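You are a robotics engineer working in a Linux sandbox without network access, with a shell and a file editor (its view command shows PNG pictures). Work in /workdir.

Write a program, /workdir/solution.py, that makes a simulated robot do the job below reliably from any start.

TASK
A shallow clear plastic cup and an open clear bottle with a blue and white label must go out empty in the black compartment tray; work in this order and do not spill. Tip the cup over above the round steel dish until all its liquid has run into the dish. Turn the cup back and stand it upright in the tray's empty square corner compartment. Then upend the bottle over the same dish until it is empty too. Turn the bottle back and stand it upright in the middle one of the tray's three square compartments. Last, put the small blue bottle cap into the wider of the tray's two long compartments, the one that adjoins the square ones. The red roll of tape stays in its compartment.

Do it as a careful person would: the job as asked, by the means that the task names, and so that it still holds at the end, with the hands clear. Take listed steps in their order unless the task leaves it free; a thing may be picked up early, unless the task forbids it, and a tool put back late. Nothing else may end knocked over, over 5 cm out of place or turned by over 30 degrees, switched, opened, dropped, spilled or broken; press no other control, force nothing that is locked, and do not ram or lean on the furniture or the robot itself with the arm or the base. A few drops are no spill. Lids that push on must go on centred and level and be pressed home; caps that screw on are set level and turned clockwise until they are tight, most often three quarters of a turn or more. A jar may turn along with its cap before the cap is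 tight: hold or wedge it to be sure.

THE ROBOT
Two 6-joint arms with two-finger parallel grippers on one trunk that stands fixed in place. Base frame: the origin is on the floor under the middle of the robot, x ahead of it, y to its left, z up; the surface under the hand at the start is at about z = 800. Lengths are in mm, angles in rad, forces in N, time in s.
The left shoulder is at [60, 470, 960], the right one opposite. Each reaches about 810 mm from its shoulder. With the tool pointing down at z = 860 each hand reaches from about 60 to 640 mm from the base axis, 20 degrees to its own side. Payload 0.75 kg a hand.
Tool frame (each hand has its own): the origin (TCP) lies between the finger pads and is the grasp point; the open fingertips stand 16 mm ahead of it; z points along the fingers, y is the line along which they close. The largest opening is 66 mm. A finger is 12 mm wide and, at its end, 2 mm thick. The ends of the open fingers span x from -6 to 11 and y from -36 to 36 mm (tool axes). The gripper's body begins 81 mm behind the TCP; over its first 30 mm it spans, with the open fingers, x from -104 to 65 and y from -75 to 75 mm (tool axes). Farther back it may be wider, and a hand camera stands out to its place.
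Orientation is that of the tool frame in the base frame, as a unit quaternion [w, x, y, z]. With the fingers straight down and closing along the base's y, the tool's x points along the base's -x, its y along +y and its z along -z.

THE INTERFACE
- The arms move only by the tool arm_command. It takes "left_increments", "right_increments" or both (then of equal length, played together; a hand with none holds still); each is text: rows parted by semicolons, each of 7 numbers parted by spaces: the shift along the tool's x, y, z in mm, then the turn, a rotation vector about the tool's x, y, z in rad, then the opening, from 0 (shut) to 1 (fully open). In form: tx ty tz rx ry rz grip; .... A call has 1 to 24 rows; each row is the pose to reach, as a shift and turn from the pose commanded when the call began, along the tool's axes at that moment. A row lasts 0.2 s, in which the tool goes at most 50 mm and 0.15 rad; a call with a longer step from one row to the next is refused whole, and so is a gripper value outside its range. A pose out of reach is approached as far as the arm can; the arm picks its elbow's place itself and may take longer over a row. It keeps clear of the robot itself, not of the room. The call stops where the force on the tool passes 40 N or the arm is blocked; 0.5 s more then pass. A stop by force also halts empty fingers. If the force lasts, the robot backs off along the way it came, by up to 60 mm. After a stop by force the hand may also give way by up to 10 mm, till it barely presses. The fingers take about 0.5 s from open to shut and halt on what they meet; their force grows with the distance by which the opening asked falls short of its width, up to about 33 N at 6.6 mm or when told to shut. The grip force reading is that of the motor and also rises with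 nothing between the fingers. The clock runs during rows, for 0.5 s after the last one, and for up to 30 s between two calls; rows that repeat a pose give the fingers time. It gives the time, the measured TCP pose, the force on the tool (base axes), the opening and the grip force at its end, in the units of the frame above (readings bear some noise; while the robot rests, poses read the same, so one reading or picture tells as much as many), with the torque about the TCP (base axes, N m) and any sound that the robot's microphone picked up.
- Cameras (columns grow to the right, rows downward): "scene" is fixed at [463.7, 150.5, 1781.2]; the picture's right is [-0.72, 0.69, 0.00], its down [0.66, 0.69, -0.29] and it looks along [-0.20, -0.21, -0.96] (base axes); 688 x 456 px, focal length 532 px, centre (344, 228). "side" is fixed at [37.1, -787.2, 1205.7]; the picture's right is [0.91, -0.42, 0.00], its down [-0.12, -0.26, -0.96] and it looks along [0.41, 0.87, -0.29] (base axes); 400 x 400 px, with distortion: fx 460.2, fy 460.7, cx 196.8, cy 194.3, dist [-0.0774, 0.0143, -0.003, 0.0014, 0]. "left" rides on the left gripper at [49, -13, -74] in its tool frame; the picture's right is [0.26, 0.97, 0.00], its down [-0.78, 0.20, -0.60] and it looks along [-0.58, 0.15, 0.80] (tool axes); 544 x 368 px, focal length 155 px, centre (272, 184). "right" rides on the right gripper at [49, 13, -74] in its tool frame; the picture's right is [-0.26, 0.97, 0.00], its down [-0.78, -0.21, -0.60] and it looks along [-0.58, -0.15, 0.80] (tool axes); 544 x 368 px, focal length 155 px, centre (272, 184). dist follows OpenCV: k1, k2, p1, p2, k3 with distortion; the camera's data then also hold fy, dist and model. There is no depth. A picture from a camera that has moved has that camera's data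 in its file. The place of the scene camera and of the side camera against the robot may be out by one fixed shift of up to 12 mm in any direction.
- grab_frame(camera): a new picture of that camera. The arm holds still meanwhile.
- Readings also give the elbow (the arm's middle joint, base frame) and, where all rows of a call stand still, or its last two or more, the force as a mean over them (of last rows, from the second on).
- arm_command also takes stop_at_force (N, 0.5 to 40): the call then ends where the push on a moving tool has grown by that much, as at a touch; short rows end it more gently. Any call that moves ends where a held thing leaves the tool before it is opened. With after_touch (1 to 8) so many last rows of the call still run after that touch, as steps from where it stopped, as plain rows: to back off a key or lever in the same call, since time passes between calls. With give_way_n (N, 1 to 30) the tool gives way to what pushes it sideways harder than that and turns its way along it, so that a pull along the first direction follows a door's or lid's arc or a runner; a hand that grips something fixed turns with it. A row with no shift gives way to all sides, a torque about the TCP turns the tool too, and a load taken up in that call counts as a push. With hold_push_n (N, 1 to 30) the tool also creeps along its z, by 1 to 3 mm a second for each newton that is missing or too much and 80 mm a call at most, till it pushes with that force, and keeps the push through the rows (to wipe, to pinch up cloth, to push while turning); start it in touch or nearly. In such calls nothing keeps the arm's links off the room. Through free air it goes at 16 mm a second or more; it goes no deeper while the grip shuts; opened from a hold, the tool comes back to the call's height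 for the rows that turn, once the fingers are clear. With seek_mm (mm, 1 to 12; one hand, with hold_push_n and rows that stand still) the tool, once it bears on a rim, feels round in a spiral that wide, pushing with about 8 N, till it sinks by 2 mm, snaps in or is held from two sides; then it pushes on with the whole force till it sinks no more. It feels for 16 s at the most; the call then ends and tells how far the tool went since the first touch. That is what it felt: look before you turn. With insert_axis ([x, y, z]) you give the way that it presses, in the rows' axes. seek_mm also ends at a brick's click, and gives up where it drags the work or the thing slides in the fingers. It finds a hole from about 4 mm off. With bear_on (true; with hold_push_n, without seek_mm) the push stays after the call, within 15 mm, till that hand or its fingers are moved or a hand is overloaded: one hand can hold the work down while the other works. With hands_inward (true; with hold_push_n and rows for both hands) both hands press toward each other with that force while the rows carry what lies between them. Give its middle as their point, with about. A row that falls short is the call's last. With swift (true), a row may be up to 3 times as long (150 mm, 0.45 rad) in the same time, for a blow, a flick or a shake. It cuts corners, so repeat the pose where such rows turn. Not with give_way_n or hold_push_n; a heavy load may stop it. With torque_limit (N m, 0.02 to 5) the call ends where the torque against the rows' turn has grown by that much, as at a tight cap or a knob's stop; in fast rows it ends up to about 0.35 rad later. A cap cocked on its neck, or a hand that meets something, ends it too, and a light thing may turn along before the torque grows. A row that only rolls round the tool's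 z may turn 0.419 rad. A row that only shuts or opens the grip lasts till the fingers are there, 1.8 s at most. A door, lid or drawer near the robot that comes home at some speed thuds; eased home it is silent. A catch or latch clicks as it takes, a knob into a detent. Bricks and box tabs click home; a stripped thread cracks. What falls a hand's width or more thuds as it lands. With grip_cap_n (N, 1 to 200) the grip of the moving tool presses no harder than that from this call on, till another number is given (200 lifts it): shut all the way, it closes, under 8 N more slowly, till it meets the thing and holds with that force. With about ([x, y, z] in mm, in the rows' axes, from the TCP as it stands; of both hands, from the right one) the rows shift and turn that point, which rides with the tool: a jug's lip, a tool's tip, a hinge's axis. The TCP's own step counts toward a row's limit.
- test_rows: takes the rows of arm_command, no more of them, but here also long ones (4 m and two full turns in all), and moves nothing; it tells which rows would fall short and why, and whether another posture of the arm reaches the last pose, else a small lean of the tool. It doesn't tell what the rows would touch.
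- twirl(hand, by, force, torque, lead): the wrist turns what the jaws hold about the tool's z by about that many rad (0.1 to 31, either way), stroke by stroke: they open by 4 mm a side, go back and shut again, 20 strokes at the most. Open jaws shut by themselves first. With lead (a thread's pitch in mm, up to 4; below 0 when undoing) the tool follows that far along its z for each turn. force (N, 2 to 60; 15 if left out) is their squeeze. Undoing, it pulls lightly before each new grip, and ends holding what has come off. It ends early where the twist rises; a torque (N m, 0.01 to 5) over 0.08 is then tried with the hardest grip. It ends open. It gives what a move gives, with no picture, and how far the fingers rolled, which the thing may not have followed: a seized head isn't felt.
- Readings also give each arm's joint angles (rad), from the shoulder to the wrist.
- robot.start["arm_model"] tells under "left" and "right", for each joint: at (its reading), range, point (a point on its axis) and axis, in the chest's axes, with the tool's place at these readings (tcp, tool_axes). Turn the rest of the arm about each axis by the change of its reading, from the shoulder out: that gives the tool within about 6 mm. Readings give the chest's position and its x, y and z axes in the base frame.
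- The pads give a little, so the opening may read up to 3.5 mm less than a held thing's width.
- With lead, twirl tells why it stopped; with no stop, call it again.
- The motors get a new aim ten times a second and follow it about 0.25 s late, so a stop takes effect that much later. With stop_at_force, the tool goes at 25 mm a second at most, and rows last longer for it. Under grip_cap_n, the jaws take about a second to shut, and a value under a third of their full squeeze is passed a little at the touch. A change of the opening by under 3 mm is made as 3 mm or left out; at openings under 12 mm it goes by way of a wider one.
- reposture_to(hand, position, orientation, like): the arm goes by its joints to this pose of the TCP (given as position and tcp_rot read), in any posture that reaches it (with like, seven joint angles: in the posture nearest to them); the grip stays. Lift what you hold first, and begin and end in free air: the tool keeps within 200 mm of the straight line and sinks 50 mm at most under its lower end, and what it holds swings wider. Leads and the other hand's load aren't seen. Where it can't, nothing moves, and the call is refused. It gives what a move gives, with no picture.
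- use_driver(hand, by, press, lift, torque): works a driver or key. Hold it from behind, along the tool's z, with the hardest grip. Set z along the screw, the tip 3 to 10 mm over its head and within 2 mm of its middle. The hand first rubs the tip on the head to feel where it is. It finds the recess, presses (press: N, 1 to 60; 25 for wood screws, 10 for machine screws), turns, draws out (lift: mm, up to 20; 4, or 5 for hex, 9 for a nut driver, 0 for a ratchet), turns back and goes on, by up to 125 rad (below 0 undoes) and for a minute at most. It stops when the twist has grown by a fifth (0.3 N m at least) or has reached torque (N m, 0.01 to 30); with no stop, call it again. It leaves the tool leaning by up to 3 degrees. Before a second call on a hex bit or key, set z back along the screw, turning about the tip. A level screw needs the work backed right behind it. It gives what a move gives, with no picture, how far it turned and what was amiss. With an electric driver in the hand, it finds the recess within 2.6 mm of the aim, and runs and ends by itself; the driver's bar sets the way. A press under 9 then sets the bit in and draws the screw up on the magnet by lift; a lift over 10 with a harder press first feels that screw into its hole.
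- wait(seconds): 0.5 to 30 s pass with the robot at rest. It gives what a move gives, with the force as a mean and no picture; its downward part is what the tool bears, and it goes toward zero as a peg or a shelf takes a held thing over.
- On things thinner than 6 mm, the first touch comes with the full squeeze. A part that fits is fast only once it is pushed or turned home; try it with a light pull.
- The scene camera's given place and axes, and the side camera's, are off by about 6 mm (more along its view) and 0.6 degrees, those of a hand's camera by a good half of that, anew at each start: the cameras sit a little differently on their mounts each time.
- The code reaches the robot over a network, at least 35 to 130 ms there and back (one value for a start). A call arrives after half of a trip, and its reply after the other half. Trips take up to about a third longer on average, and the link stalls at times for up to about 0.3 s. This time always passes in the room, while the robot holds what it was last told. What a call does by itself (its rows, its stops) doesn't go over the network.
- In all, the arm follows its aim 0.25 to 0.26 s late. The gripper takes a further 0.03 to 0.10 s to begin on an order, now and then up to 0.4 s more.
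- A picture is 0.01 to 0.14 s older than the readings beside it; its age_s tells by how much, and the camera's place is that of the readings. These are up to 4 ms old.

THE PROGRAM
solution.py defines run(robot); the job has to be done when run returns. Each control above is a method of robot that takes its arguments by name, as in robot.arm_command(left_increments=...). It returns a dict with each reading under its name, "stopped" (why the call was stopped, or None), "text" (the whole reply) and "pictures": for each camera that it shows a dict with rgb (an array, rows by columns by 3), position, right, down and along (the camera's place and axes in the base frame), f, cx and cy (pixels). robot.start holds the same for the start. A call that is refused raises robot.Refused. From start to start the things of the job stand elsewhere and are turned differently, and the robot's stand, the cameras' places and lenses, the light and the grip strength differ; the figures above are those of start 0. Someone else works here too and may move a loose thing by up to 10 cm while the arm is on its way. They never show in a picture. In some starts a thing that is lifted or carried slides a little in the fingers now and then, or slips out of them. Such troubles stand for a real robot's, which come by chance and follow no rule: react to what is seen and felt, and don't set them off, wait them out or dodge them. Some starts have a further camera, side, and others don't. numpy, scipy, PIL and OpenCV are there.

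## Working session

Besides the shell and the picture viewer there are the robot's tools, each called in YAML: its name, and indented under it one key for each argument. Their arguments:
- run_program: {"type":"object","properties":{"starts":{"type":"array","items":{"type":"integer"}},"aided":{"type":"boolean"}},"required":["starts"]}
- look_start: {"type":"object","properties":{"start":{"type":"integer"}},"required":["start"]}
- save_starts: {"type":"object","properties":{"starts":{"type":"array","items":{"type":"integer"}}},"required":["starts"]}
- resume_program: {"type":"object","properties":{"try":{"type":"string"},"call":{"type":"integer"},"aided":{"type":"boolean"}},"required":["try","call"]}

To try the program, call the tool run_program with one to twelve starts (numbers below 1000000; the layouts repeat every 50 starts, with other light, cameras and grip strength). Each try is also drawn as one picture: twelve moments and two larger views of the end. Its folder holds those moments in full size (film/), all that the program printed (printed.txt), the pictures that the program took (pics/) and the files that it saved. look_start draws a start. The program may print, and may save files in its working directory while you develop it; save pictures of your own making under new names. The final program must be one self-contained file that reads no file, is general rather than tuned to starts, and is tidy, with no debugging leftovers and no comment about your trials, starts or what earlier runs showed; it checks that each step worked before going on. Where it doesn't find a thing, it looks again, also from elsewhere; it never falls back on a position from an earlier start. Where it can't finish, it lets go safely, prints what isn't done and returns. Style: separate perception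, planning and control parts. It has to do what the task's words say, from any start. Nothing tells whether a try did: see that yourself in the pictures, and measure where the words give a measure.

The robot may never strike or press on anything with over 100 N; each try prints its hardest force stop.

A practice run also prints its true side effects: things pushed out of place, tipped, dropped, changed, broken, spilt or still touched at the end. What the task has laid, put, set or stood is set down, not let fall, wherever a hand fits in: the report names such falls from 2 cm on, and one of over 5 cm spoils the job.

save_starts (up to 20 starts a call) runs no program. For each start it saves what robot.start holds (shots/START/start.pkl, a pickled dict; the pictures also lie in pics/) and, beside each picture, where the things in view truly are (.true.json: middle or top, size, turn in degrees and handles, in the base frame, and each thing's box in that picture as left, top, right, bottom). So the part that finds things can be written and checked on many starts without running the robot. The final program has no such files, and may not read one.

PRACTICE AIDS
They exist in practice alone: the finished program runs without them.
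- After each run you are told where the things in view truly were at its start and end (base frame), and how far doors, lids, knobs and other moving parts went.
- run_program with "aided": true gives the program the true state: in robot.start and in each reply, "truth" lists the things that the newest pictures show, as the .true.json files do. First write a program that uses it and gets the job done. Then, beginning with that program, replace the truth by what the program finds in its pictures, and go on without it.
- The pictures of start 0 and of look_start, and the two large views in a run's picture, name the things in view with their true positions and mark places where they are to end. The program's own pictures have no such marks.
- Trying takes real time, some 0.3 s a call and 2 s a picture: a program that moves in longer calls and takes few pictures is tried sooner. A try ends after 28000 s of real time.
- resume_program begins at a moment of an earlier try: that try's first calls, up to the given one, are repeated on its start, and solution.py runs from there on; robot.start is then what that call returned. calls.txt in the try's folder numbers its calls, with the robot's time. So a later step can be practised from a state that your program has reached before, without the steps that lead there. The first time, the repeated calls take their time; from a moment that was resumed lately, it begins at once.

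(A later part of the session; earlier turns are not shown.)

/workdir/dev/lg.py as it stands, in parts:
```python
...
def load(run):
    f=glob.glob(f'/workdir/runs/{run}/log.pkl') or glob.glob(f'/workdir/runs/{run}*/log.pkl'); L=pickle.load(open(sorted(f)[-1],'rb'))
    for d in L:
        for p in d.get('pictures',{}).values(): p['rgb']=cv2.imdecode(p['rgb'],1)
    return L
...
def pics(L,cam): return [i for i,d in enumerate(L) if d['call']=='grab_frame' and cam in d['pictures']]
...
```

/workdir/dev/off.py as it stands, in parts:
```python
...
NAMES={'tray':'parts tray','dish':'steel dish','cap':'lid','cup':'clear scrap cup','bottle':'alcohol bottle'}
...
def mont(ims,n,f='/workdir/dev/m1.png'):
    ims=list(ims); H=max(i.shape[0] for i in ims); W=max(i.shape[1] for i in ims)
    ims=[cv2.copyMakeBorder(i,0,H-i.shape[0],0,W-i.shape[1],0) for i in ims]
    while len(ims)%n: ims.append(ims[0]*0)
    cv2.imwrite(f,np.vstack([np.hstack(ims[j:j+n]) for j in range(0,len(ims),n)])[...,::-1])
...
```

View /workdir/dev/m1.png

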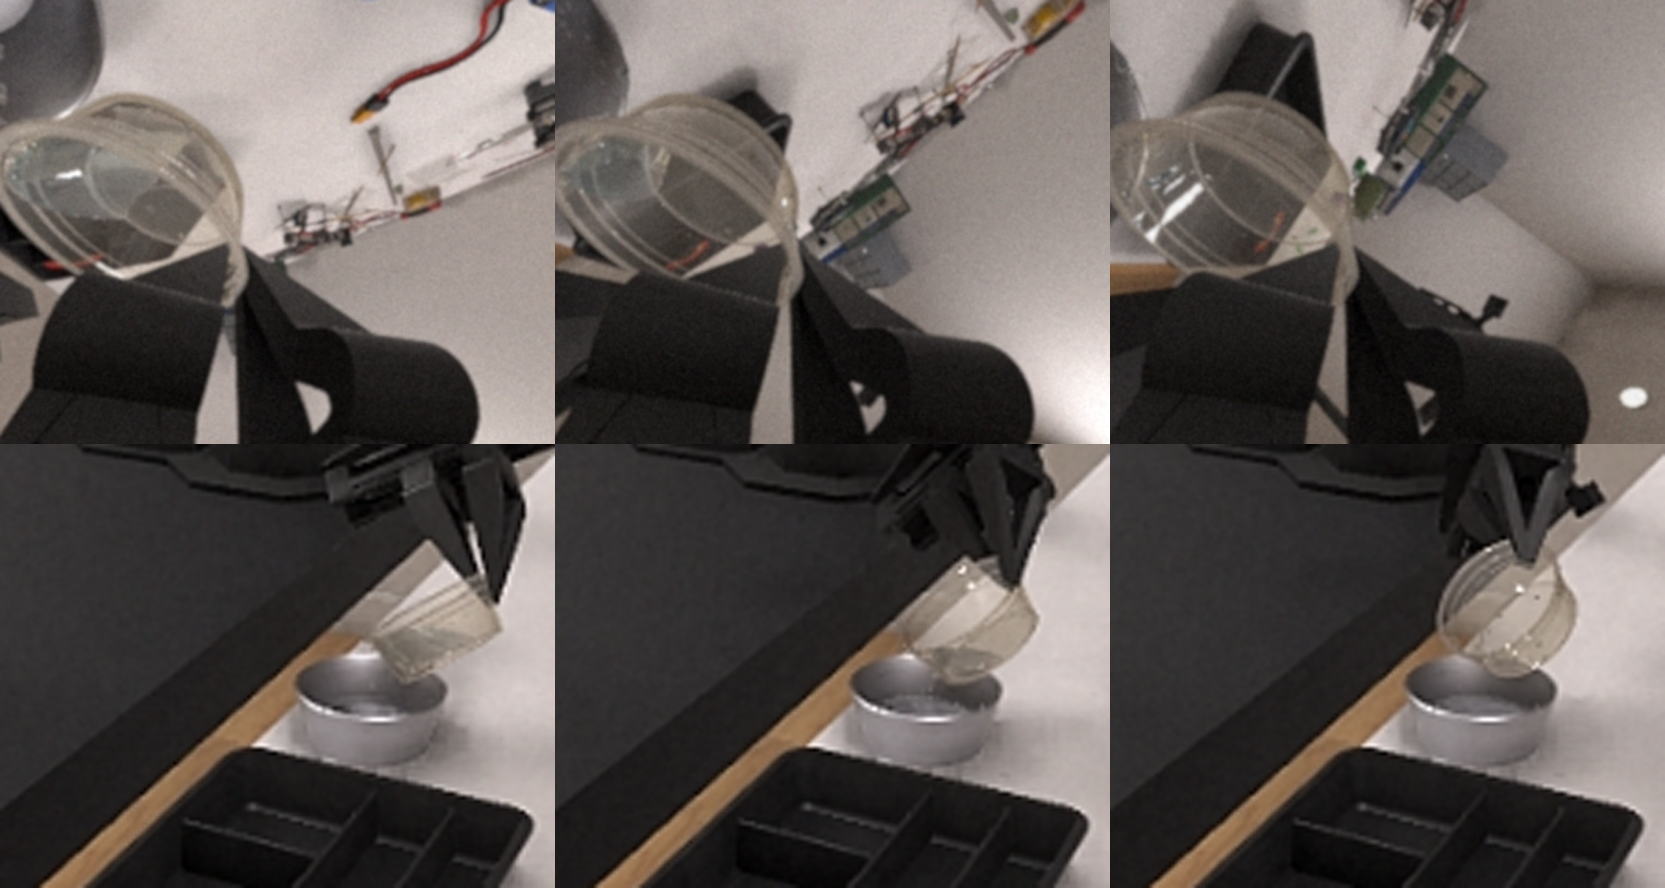

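```bash
cd /workdir/dev; export OMP_NUM_THREADS=1; python - <<'E'
from lg import *
fs=sorted(glob.glob('/workdir/runs/022_start8/pics/*.png')); rd=lambda f: cv2.imread(f)[...,::-1]
L=load('016_start8')
l=[rd(f) for f in fs if 'left' in f][-2:]; s=[rd(f) for f in fs if 'side' in f][-2:]
l=[L[i]['pictures']['left']['rgb'] for i in [j for j in pics(L,'left') if j<33][-2:]]+l
ims=[cv2.resize(f[10:230,170:440],None,fx=2.05,fy=2.05,interpolation=cv2.INTER_CUBIC) for f in l]+[cv2.resize(f[180:278,175:295],None,fx=4.6,fy=4.6,interpolation=cv2.INTER_CUBIC) for f in s]
mont(ims,3)
for i in range(0,36):
    d=L[i]
    if d['call'] in('arm_command','reposture_to'): print(i,d['call'][:3],d['t'],d['left_position'],d['left_finger_gap'],d['right_position'],[(t['centre'],t.get('tilt')) for t in d['truth'] if t['name']==NAMES['cup']])
E
```

```text
1 rep 2.1 [260.6, 127.4, 1105.0] 65.9 [372.9, -469.9, 1119.9] [([330.0, 266.0, 816.0], 0)]
2 rep 4.1 [372.9, 470.3, 1119.2] 65.9 [372.5, -470.7, 1119.8] [([330.0, 266.0, 816.0], 0)]
16 arm 35.6 [334.2, 213.6, 921.0] 65.9 [370.8, -471.3, 1120.6] [([330.0, 266.0, 816.0], 0)]
17 arm 37.1 [351.9, 198.3, 894.7] 65.9 [370.8, -471.3, 1120.7] [([330.0, 266.0, 816.0], 0)]
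20 arm 40.6 [352.3, 198.1, 894.8] 31.9 [370.7, -471.3, 1120.9] [([330.0, 266.0, 816.0], 0)]
21 arm 42.7 [367.4, 228.0, 869.9] 31.9 [370.6, -471.3, 1121.0] [([330.0, 266.0, 816.0], 0)]
23 arm 45.8 [361.3, 234.1, 837.0] 31.9 [370.8, -471.2, 1121.3] [([330.0, 266.0, 816.0], 0)]
25 arm 48.1 [360.7, 234.7, 836.1] 31.9 [370.7, -471.2, 1121.4] [([330.0, 266.0, 816.0], 0)]
26 arm 50.1 [360.5, 234.4, 836.2] 2.9 [370.7, -471.2, 1121.5] [([330.0, 265.0, 819.0], 4)]
30 arm 53.1 [360.9, 234.1, 867.9] 2.9 [370.6, -471.2, 1121.6] [([330.0, 265.0, 850.0], 3)]
33 arm 61.0 [352.0, 138.6, 939.1] 2.7 [370.2, -471.0, 1121.9] [([360.0, 181.0, 917.0], 0)]
34 arm 66.3 [280.9, 10.3, 887.3] 2.7 [370.1, -471.0, 1122.1] [([317.0, 32.0, 864.0], 5)]
```

View /workdir/dev/m1.png

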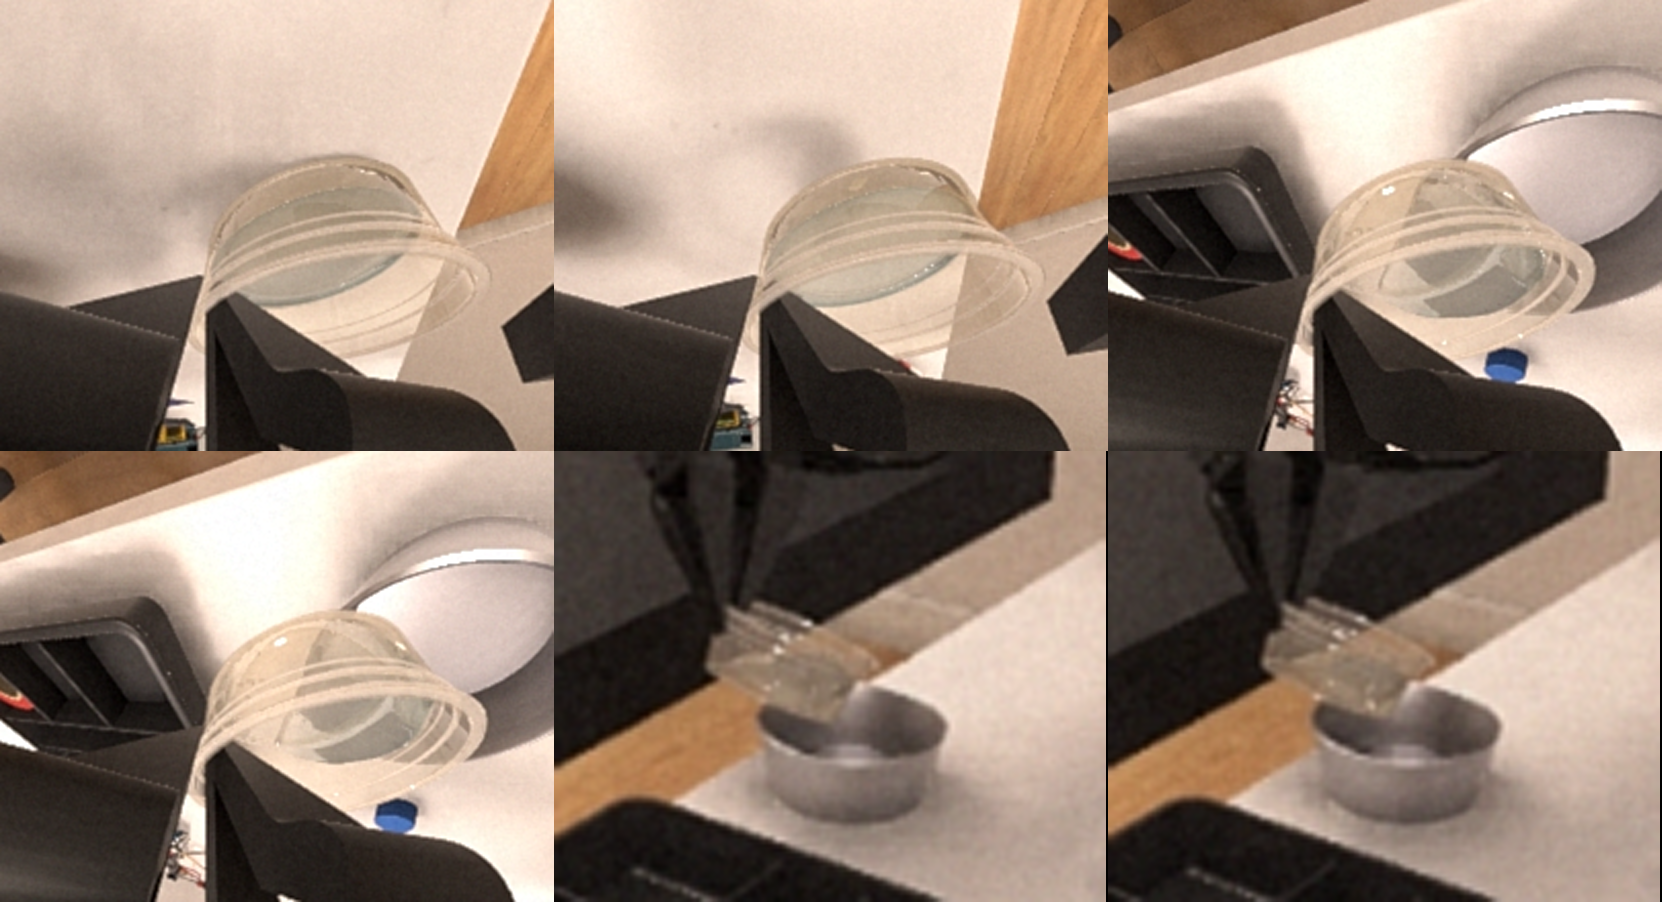

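```bash
cd /workdir; head -19 runs/016_start8/calls.txt | tr '\n' ';'; cat > solution.py <<'E'
def run(robot):
    for k in range(3): robot.wait(seconds=20)
E
cd dev; python - <<'E'
from lg import *
L=load('016_start8')
ims=[]
for i in [j for j in pics(L,'left') if 21<j<33]:
    g=L[i]['pictures']['left']['rgb'][10:170,170:400].astype(np.float32).mean(2); g=np.uint8(np.clip(128+6*(g-cv2.GaussianBlur(g,(0,0),4)),0,255))
    im=cv2.cvtColor(cv2.resize(g,None,fx=1.8,fy=1.8,interpolation=cv2.INTER_CUBIC),cv2.COLOR_GRAY2RGB); cv2.putText(im,str(i),(3,16),0,.6,(255,0,0),2); ims.append(im)
mont(ims,4)
E
```

```text
1 2.1 s reposture_to;2 4.1 s reposture_to;3 4.3 s grab_frame;4 28.3 s grab_frame;5 35.6 s arm_command;6 37.1 s arm_command;7 37.3 s grab_frame;8 37.7 s grab_frame;9 40.6 s arm_command;10 42.7 s arm_command;11 42.9 s grab_frame;12 45.8 s arm_command;13 46.0 s grab_frame;14 48.1 s arm_command;15 50.1 s arm_command;16 50.3 s grab_frame;17 53.1 s arm_command;18 53.3 s grab_frame;19 61.0 s arm_command;
```

View /workdir/dev/m1.png

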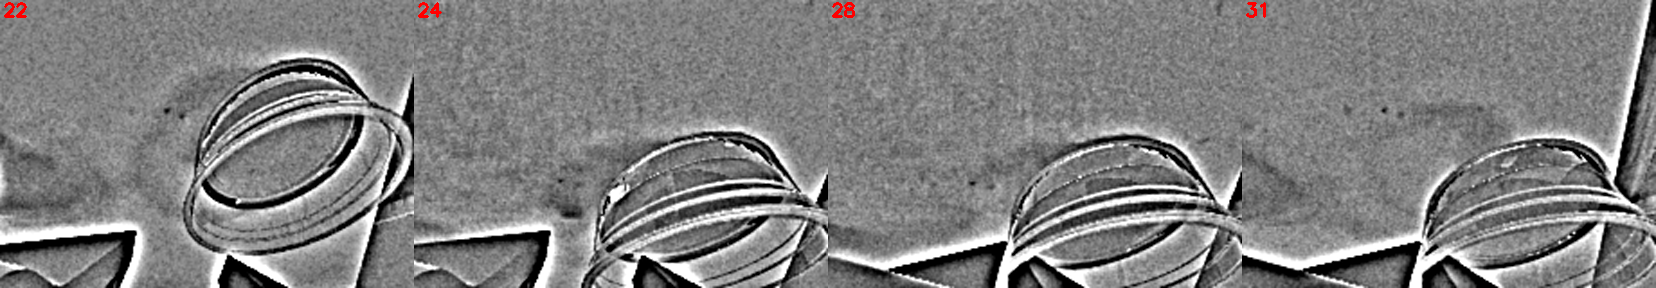

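resume_program:
  try: "016_start8"
  call: 14

```text
start 8: the program ran to its end; ended at 110 s after 3 calls; force stops 0; side effects: none; picture: runs/023_start8/film.png
truly, at the start (base frame, mm): clear scrap cup middle [330.0, 266.0, 816.0], turned -23.0 degrees; steel dish middle [339.0, 56.0, 818.0], turned 139.0 degrees; tray top [347.0, -106.0, 804.0], turned -90.0 degrees; alcohol bottle middle [463.0, 181.0, 874.0], turned -155.0 degrees; tray top [347.0, -180.0, 804.0], turned -90.0 degrees; lid middle [490.0, 60.0, 808.0], turned -90.0 degrees; tray top [406.0, -180.0, 804.0], turned -90.0 degrees; parts tray middle [385.0, -180.0, 817.0], turned -90.0 degrees; insulating tape middle [347.0, -254.0, 813.0], turned -90.0 degrees; blue battery plug middle [585.0, -29.0, 804.0], turned 0.0 degrees; flight battery middle [585.0, 100.0, 814.0], turned -90.0 degrees; red lead of the blue battery middle [596.0, 25.0, 804.0]; black lead of the blue battery middle [606.0, 25.0, 803.0]
truly, at the end (base frame, mm): clear scrap cup middle [330.0, 266.0, 816.0], turned -23.0 degrees; steel dish middle [339.0, 56.0, 818.0], turned 139.0 degrees; tray top [347.0, -106.0, 804.0], turned -90.0 degrees; alcohol bottle middle [463.0, 181.0, 874.0], turned -155.0 degrees; tray top [347.0, -180.0, 804.0], turned -90.0 degrees; lid middle [490.0, 60.0, 808.0], turned -90.0 degrees; tray top [406.0, -180.0, 804.0], turned -90.0 degrees; arming switch middle [579.0, 320.0, 840.0], slid to 0.0 (shut 0.0, open 10.0); flight battery middle [585.0, 100.0, 814.0], turned -90.0 degrees; pitch stick middle [623.0, 317.0, 851.0], turned to 0.0 degrees (shut -26.0, open 26.0); beeper switch middle [579.0, 410.0, 840.0], slid to 0.0 (shut 0.0, open 10.0);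 radio transmitter middle [619.0, 360.0, 818.0], turned -90.0 degrees; radio power switch middle [627.0, 365.0, 840.0], slid to 0.0 (shut 0.0, open 10.0); throttle stick middle [614.0, 403.0, 849.0], turned to -26.0 degrees (shut -26.0, open 26.0); red lead of the blue battery middle [596.0, 25.0, 804.0]; black lead of the blue battery middle [606.0, 25.0, 803.0]
truly, parts that move: tail tricopter motor turns from 0 (shut) to 360 (open) degrees: -0 at the start, -0 to -0 on the way, -0 at the end; beeper switch slides from 0 (shut) to 10 (open) mm: 0 at the start, 0 to 0 on the way, 0 at the end; throttle stick turns from -26 (shut) to 26 (open) degrees: -26 at the start, -26 to -26 on the way, -26 at the end; arming switch slides from 0 (shut) to 10 (open) mm: 0 at the start, 0 to 0 on the way, 0 at the end; pitch stick turns from -26 (shut) to 26 (open) degrees: 0 at the start, 0 to 0 on the way, 0 at the end; radio power switch slides from 0 (shut) to 10 (open) mm: 0 at the start, 0 to 0 on the way, 0 at the end
```

resume_program:
  try: "016_start8"
  call: 18

```text
start 8: the program ran to its end; ended at 115 s after 3 calls; force stops 0; side effects: scrap cup is still touched; picture: runs/024_start8/film.png
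truly, at the start (base frame, mm): clear scrap cup middle [330.0, 266.0, 816.0], turned -23.0 degrees; steel dish middle [339.0, 56.0, 818.0], turned 139.0 degrees; tray top [347.0, -106.0, 804.0], turned -90.0 degrees; alcohol bottle middle [463.0, 181.0, 874.0], turned -155.0 degrees; tray top [347.0, -180.0, 804.0], turned -90.0 degrees; lid middle [490.0, 60.0, 808.0], turned -90.0 degrees; tray top [406.0, -180.0, 804.0], turned -90.0 degrees; parts tray middle [385.0, -180.0, 817.0], turned -90.0 degrees; insulating tape middle [347.0, -254.0, 813.0], turned -90.0 degrees; blue battery plug middle [585.0, -29.0, 804.0], turned 0.0 degrees; flight battery middle [585.0, 100.0, 814.0], turned -90.0 degrees; red lead of the blue battery middle [596.0, 25.0, 804.0]; black lead of the blue battery middle [606.0, 25.0, 803.0]
truly, at the end (base frame, mm): clear scrap cup middle [332.0, 262.0, 858.0], turned -23.0 degrees; steel dish middle [339.0, 56.0, 818.0], turned 139.0 degrees; tray top [347.0, -106.0, 804.0], turned -90.0 degrees; alcohol bottle middle [463.0, 181.0, 874.0], turned -155.0 degrees; tray top [347.0, -180.0, 804.0], turned -90.0 degrees; lid middle [490.0, 60.0, 808.0], turned -90.0 degrees; tray top [406.0, -180.0, 804.0], turned -90.0 degrees; arming switch middle [579.0, 320.0, 840.0], slid to 0.0 (shut 0.0, open 10.0); flight battery middle [585.0, 100.0, 814.0], turned -90.0 degrees; pitch stick middle [623.0, 317.0, 851.0], turned to 0.0 degrees (shut -26.0, open 26.0); beeper switch middle [579.0, 410.0, 840.0], slid to 0.0 (shut 0.0, open 10.0); radio transmitter middle [619.0, 360.0, 818.0], turned -90.0 degrees; radio power switch middle [627.0, 365.0, 840.0], slid to 0.0 (shut 0.0, open 10.0); throttle stick middle [614.0, 403.0, 849.0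], turned to -26.0 degrees (shut -26.0, open 26.0); red lead of the blue battery middle [596.0, 25.0, 804.0]; black lead of the blue battery middle [606.0, 25.0, 803.0]
truly, parts that move: arming switch slides from 0 (shut) to 10 (open) mm: 0 at the start, 0 to 0 on the way, 0 at the end; pitch stick turns from -26 (shut) to 26 (open) degrees: 0 at the start, 0 to 0 on the way, 0 at the end; beeper switch slides from 0 (shut) to 10 (open) mm: 0 at the start, 0 to 0 on the way, 0 at the end; radio power switch slides from 0 (shut) to 10 (open) mm: 0 at the start, 0 to 0 on the way, 0 at the end; throttle stick turns from -26 (shut) to 26 (open) degrees: -26 at the start, -26 to -26 on the way, -26 at the end
```

resume_program:
  try: "016_start8"
  call: 22

```text
start 8: the program ran to its end; ended at 129 s after 3 calls; force stops 0; side effects: scrap cup is still touched; picture: runs/025_start8/film.png
truly, at the start (base frame, mm): clear scrap cup middle [330.0, 266.0, 816.0], turned -23.0 degrees; steel dish middle [339.0, 56.0, 818.0], turned 139.0 degrees; tray top [347.0, -106.0, 804.0], turned -90.0 degrees; alcohol bottle middle [463.0, 181.0, 874.0], turned -155.0 degrees; tray top [347.0, -180.0, 804.0], turned -90.0 degrees; lid middle [490.0, 60.0, 808.0], turned -90.0 degrees; tray top [406.0, -180.0, 804.0], turned -90.0 degrees; parts tray middle [385.0, -180.0, 817.0], turned -90.0 degrees; insulating tape middle [347.0, -254.0, 813.0], turned -90.0 degrees; blue battery plug middle [585.0, -29.0, 804.0], turned 0.0 degrees; flight battery middle [585.0, 100.0, 814.0], turned -90.0 degrees; red lead of the blue battery middle [596.0, 25.0, 804.0]; black lead of the blue battery middle [606.0, 25.0, 803.0]
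truly, at the end (base frame, mm): clear scrap cup middle [319.0, 31.0, 862.0], turned -132.0 degrees; steel dish middle [339.0, 56.0, 818.0], turned 139.0 degrees; tray top [347.0, -106.0, 804.0], turned -90.0 degrees; alcohol bottle middle [463.0, 181.0, 874.0], turned -155.0 degrees; tray top [347.0, -180.0, 804.0], turned -90.0 degrees; lid middle [490.0, 60.0, 808.0], turned -90.0 degrees; tray top [406.0, -180.0, 804.0], turned -90.0 degrees; parts tray middle [385.0, -180.0, 817.0], turned -90.0 degrees; insulating tape middle [347.0, -254.0, 813.0], turned -90.0 degrees; blue battery plug middle [585.0, -29.0, 804.0], turned 0.0 degrees; flight battery middle [585.0, 100.0, 814.0], turned -90.0 degrees; red lead of the blue battery middle [596.0, 25.0, 804.0]; black lead of the blue battery middle [606.0, 25.0, 803.0]; tail tricopter motor middle [627.0, -483.0, 866.0], turned to -0.0 degrees (shut 0.0, open 360.0); clockwise spare propeller middle [390.0, -660.0, 803.0], turned -78.0 degrees; anticlockwise spare propeller middle [330.0, -660.0, 803.0], turned -96.0 degrees
truly, parts that move: arming switch slides from 0 (shut) to 10 (open) mm: 0 at the start, 0 to 0 on the way, 0 at the end; pitch stick turns from -26 (shut) to 26 (open) degrees: 0 at the start, 0 to 0 on the way, 0 at the end; beeper switch slides from 0 (shut) to 10 (open) mm: 0 at the start, 0 to 0 on the way, 0 at the end; radio power switch slides from 0 (shut) to 10 (open) mm: 0 at the start, 0 to 0 on the way, 0 at the end; throttle stick turns from -26 (shut) to 26 (open) degrees: -26 at the start, -26 to -26 on the way, -26 at the end; tail tricopter motor turns from 0 (shut) to 360 (open) degrees: -0 at the start, -0 to -0 on the way, -0 at the end
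```

```bash
cd /workdir/dev; export OMP_NUM_THREADS=1; python - <<'E'
from lg import *
fs=sorted(glob.glob('/workdir/runs/022_start8/pics/*.png')); rd=lambda f: cv2.imread(f)[...,::-1]
l=[rd(f) for f in fs if 'left' in f][-2:]; s=[rd(f) for f in fs if 'side' in f][-2:]
def st(f):
    f=f.astype(np.float32); f/=np.percentile(f,90,axis=(0,1)); return np.uint8(np.clip((f-.25)/.8,0,1)*255)
ims=[cv2.resize(st(f[75:190,262:425]),None,fx=5,fy=5,interpolation=cv2.INTER_LANCZOS4) for f in l]
mont(ims,2)
E
```

```text
(no output)
```

View /workdir/dev/m1.png

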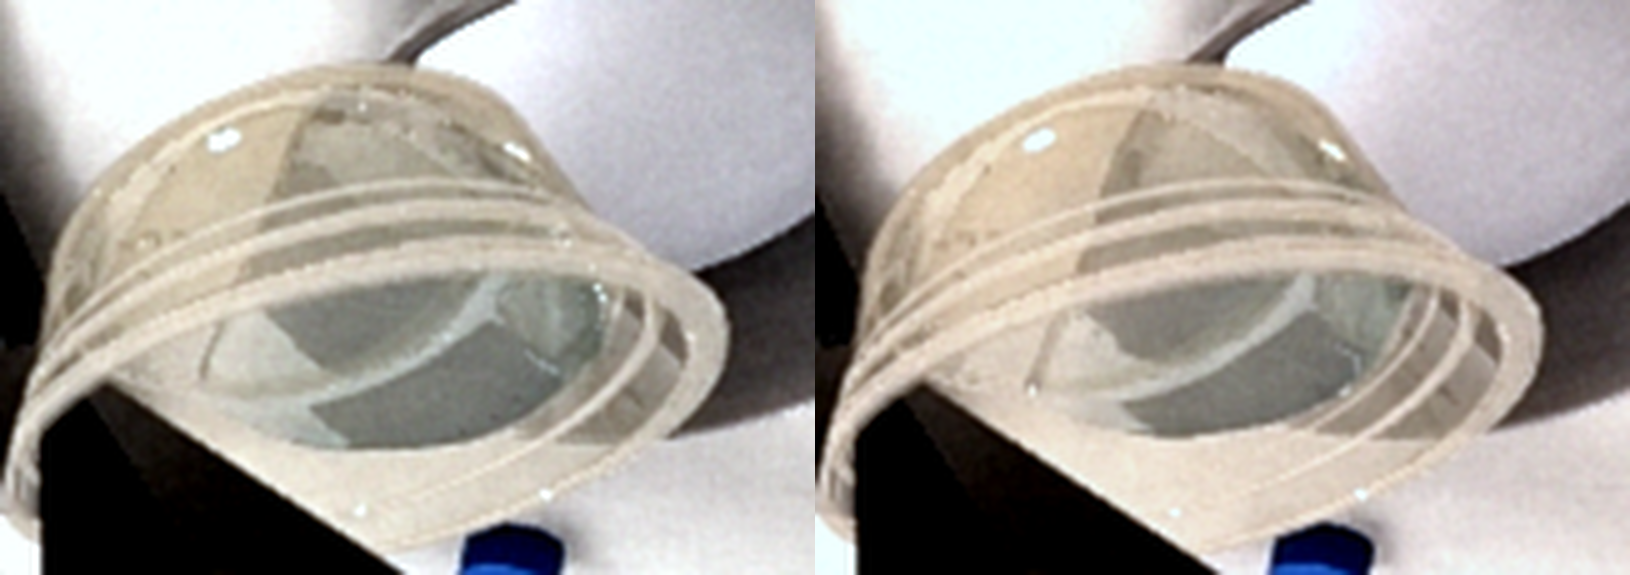

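```bash
cd /workdir/dev; python - <<'E'
from lg import *
L=load('016_start8')
rows={i:L[i]['kw']['left_increments'] for i in (38,39,40,41,44,45,46)}
open('/workdir/dev/rows8.py','w').write('R=%r\n'%rows)
E
cat rows8.py > ../solution.py; cat >> ../solution.py <<'E'
def run(robot):
    for i in (44,45,46): robot.arm_command(left_increments=R[i])
    robot.grab_frame(camera="left")
    robot.wait(seconds=25)
E
```

```text
(no output)
```

resume_program:
  try: "016_start8"
  call: 25

```text
start 8: the program ran to its end; ended at 115 s after 5 calls; force stops 0; side effects: scrap cup tipped; scrap cup is still touched; something was spilt; picture: runs/026_start8/film.png
truly, at the start (base frame, mm): clear scrap cup middle [330.0, 266.0, 816.0], turned -23.0 degrees; steel dish middle [339.0, 56.0, 818.0], turned 139.0 degrees; tray top [347.0, -106.0, 804.0], turned -90.0 degrees; alcohol bottle middle [463.0, 181.0, 874.0], turned -155.0 degrees; tray top [347.0, -180.0, 804.0], turned -90.0 degrees; lid middle [490.0, 60.0, 808.0], turned -90.0 degrees; tray top [406.0, -180.0, 804.0], turned -90.0 degrees; parts tray middle [385.0, -180.0, 817.0], turned -90.0 degrees; insulating tape middle [347.0, -254.0, 813.0], turned -90.0 degrees; blue battery plug middle [585.0, -29.0, 804.0], turned 0.0 degrees; flight battery middle [585.0, 100.0, 814.0], turned -90.0 degrees; red lead of the blue battery middle [596.0, 25.0, 804.0]; black lead of the blue battery middle [606.0, 25.0, 803.0]
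truly, at the end (base frame, mm): clear scrap cup middle [328.0, 25.0, 869.0], turned -78.0 degrees; steel dish middle [339.0, 56.0, 818.0], turned 139.0 degrees; tray top [347.0, -106.0, 804.0], turned -90.0 degrees; alcohol bottle middle [463.0, 181.0, 874.0], turned -155.0 degrees; tray top [347.0, -180.0, 804.0], turned -90.0 degrees; lid middle [490.0, 60.0, 808.0], turned -90.0 degrees; tray top [406.0, -180.0, 804.0], turned -90.0 degrees; parts tray middle [385.0, -180.0, 817.0], turned -90.0 degrees; blue battery plug middle [585.0, -29.0, 804.0], turned 0.0 degrees; insulating tape middle [347.0, -254.0, 813.0], turned -90.0 degrees; flight battery middle [585.0, 100.0, 814.0], turned -90.0 degrees; red lead of the blue battery middle [596.0, 25.0, 804.0]; black lead of the blue battery middle [606.0, 25.0, 803.0]; tail tricopter motor middle [627.0, -483.0, 866.0], turned to -0.0 degrees (shut 0.0, open 360.0); clockwise spare propeller middle [390.0, -660.0, 803.0], turned -78.0 degrees; anticlockwise spare propeller middle [330.0, -660.0, 803.0], turned -96.0 degrees
truly, parts that move: tail tricopter motor turns from 0 (shut) to 360 (open) degrees: -0 at the start, -0 to -0 on the way, -0 at the end; arming switch slides from 0 (shut) to 10 (open) mm: 0 at the start, 0 to 0 on the way, 0 at the end; pitch stick turns from -26 (shut) to 26 (open) degrees: 0 at the start, 0 to 0 on the way, 0 at the end
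```

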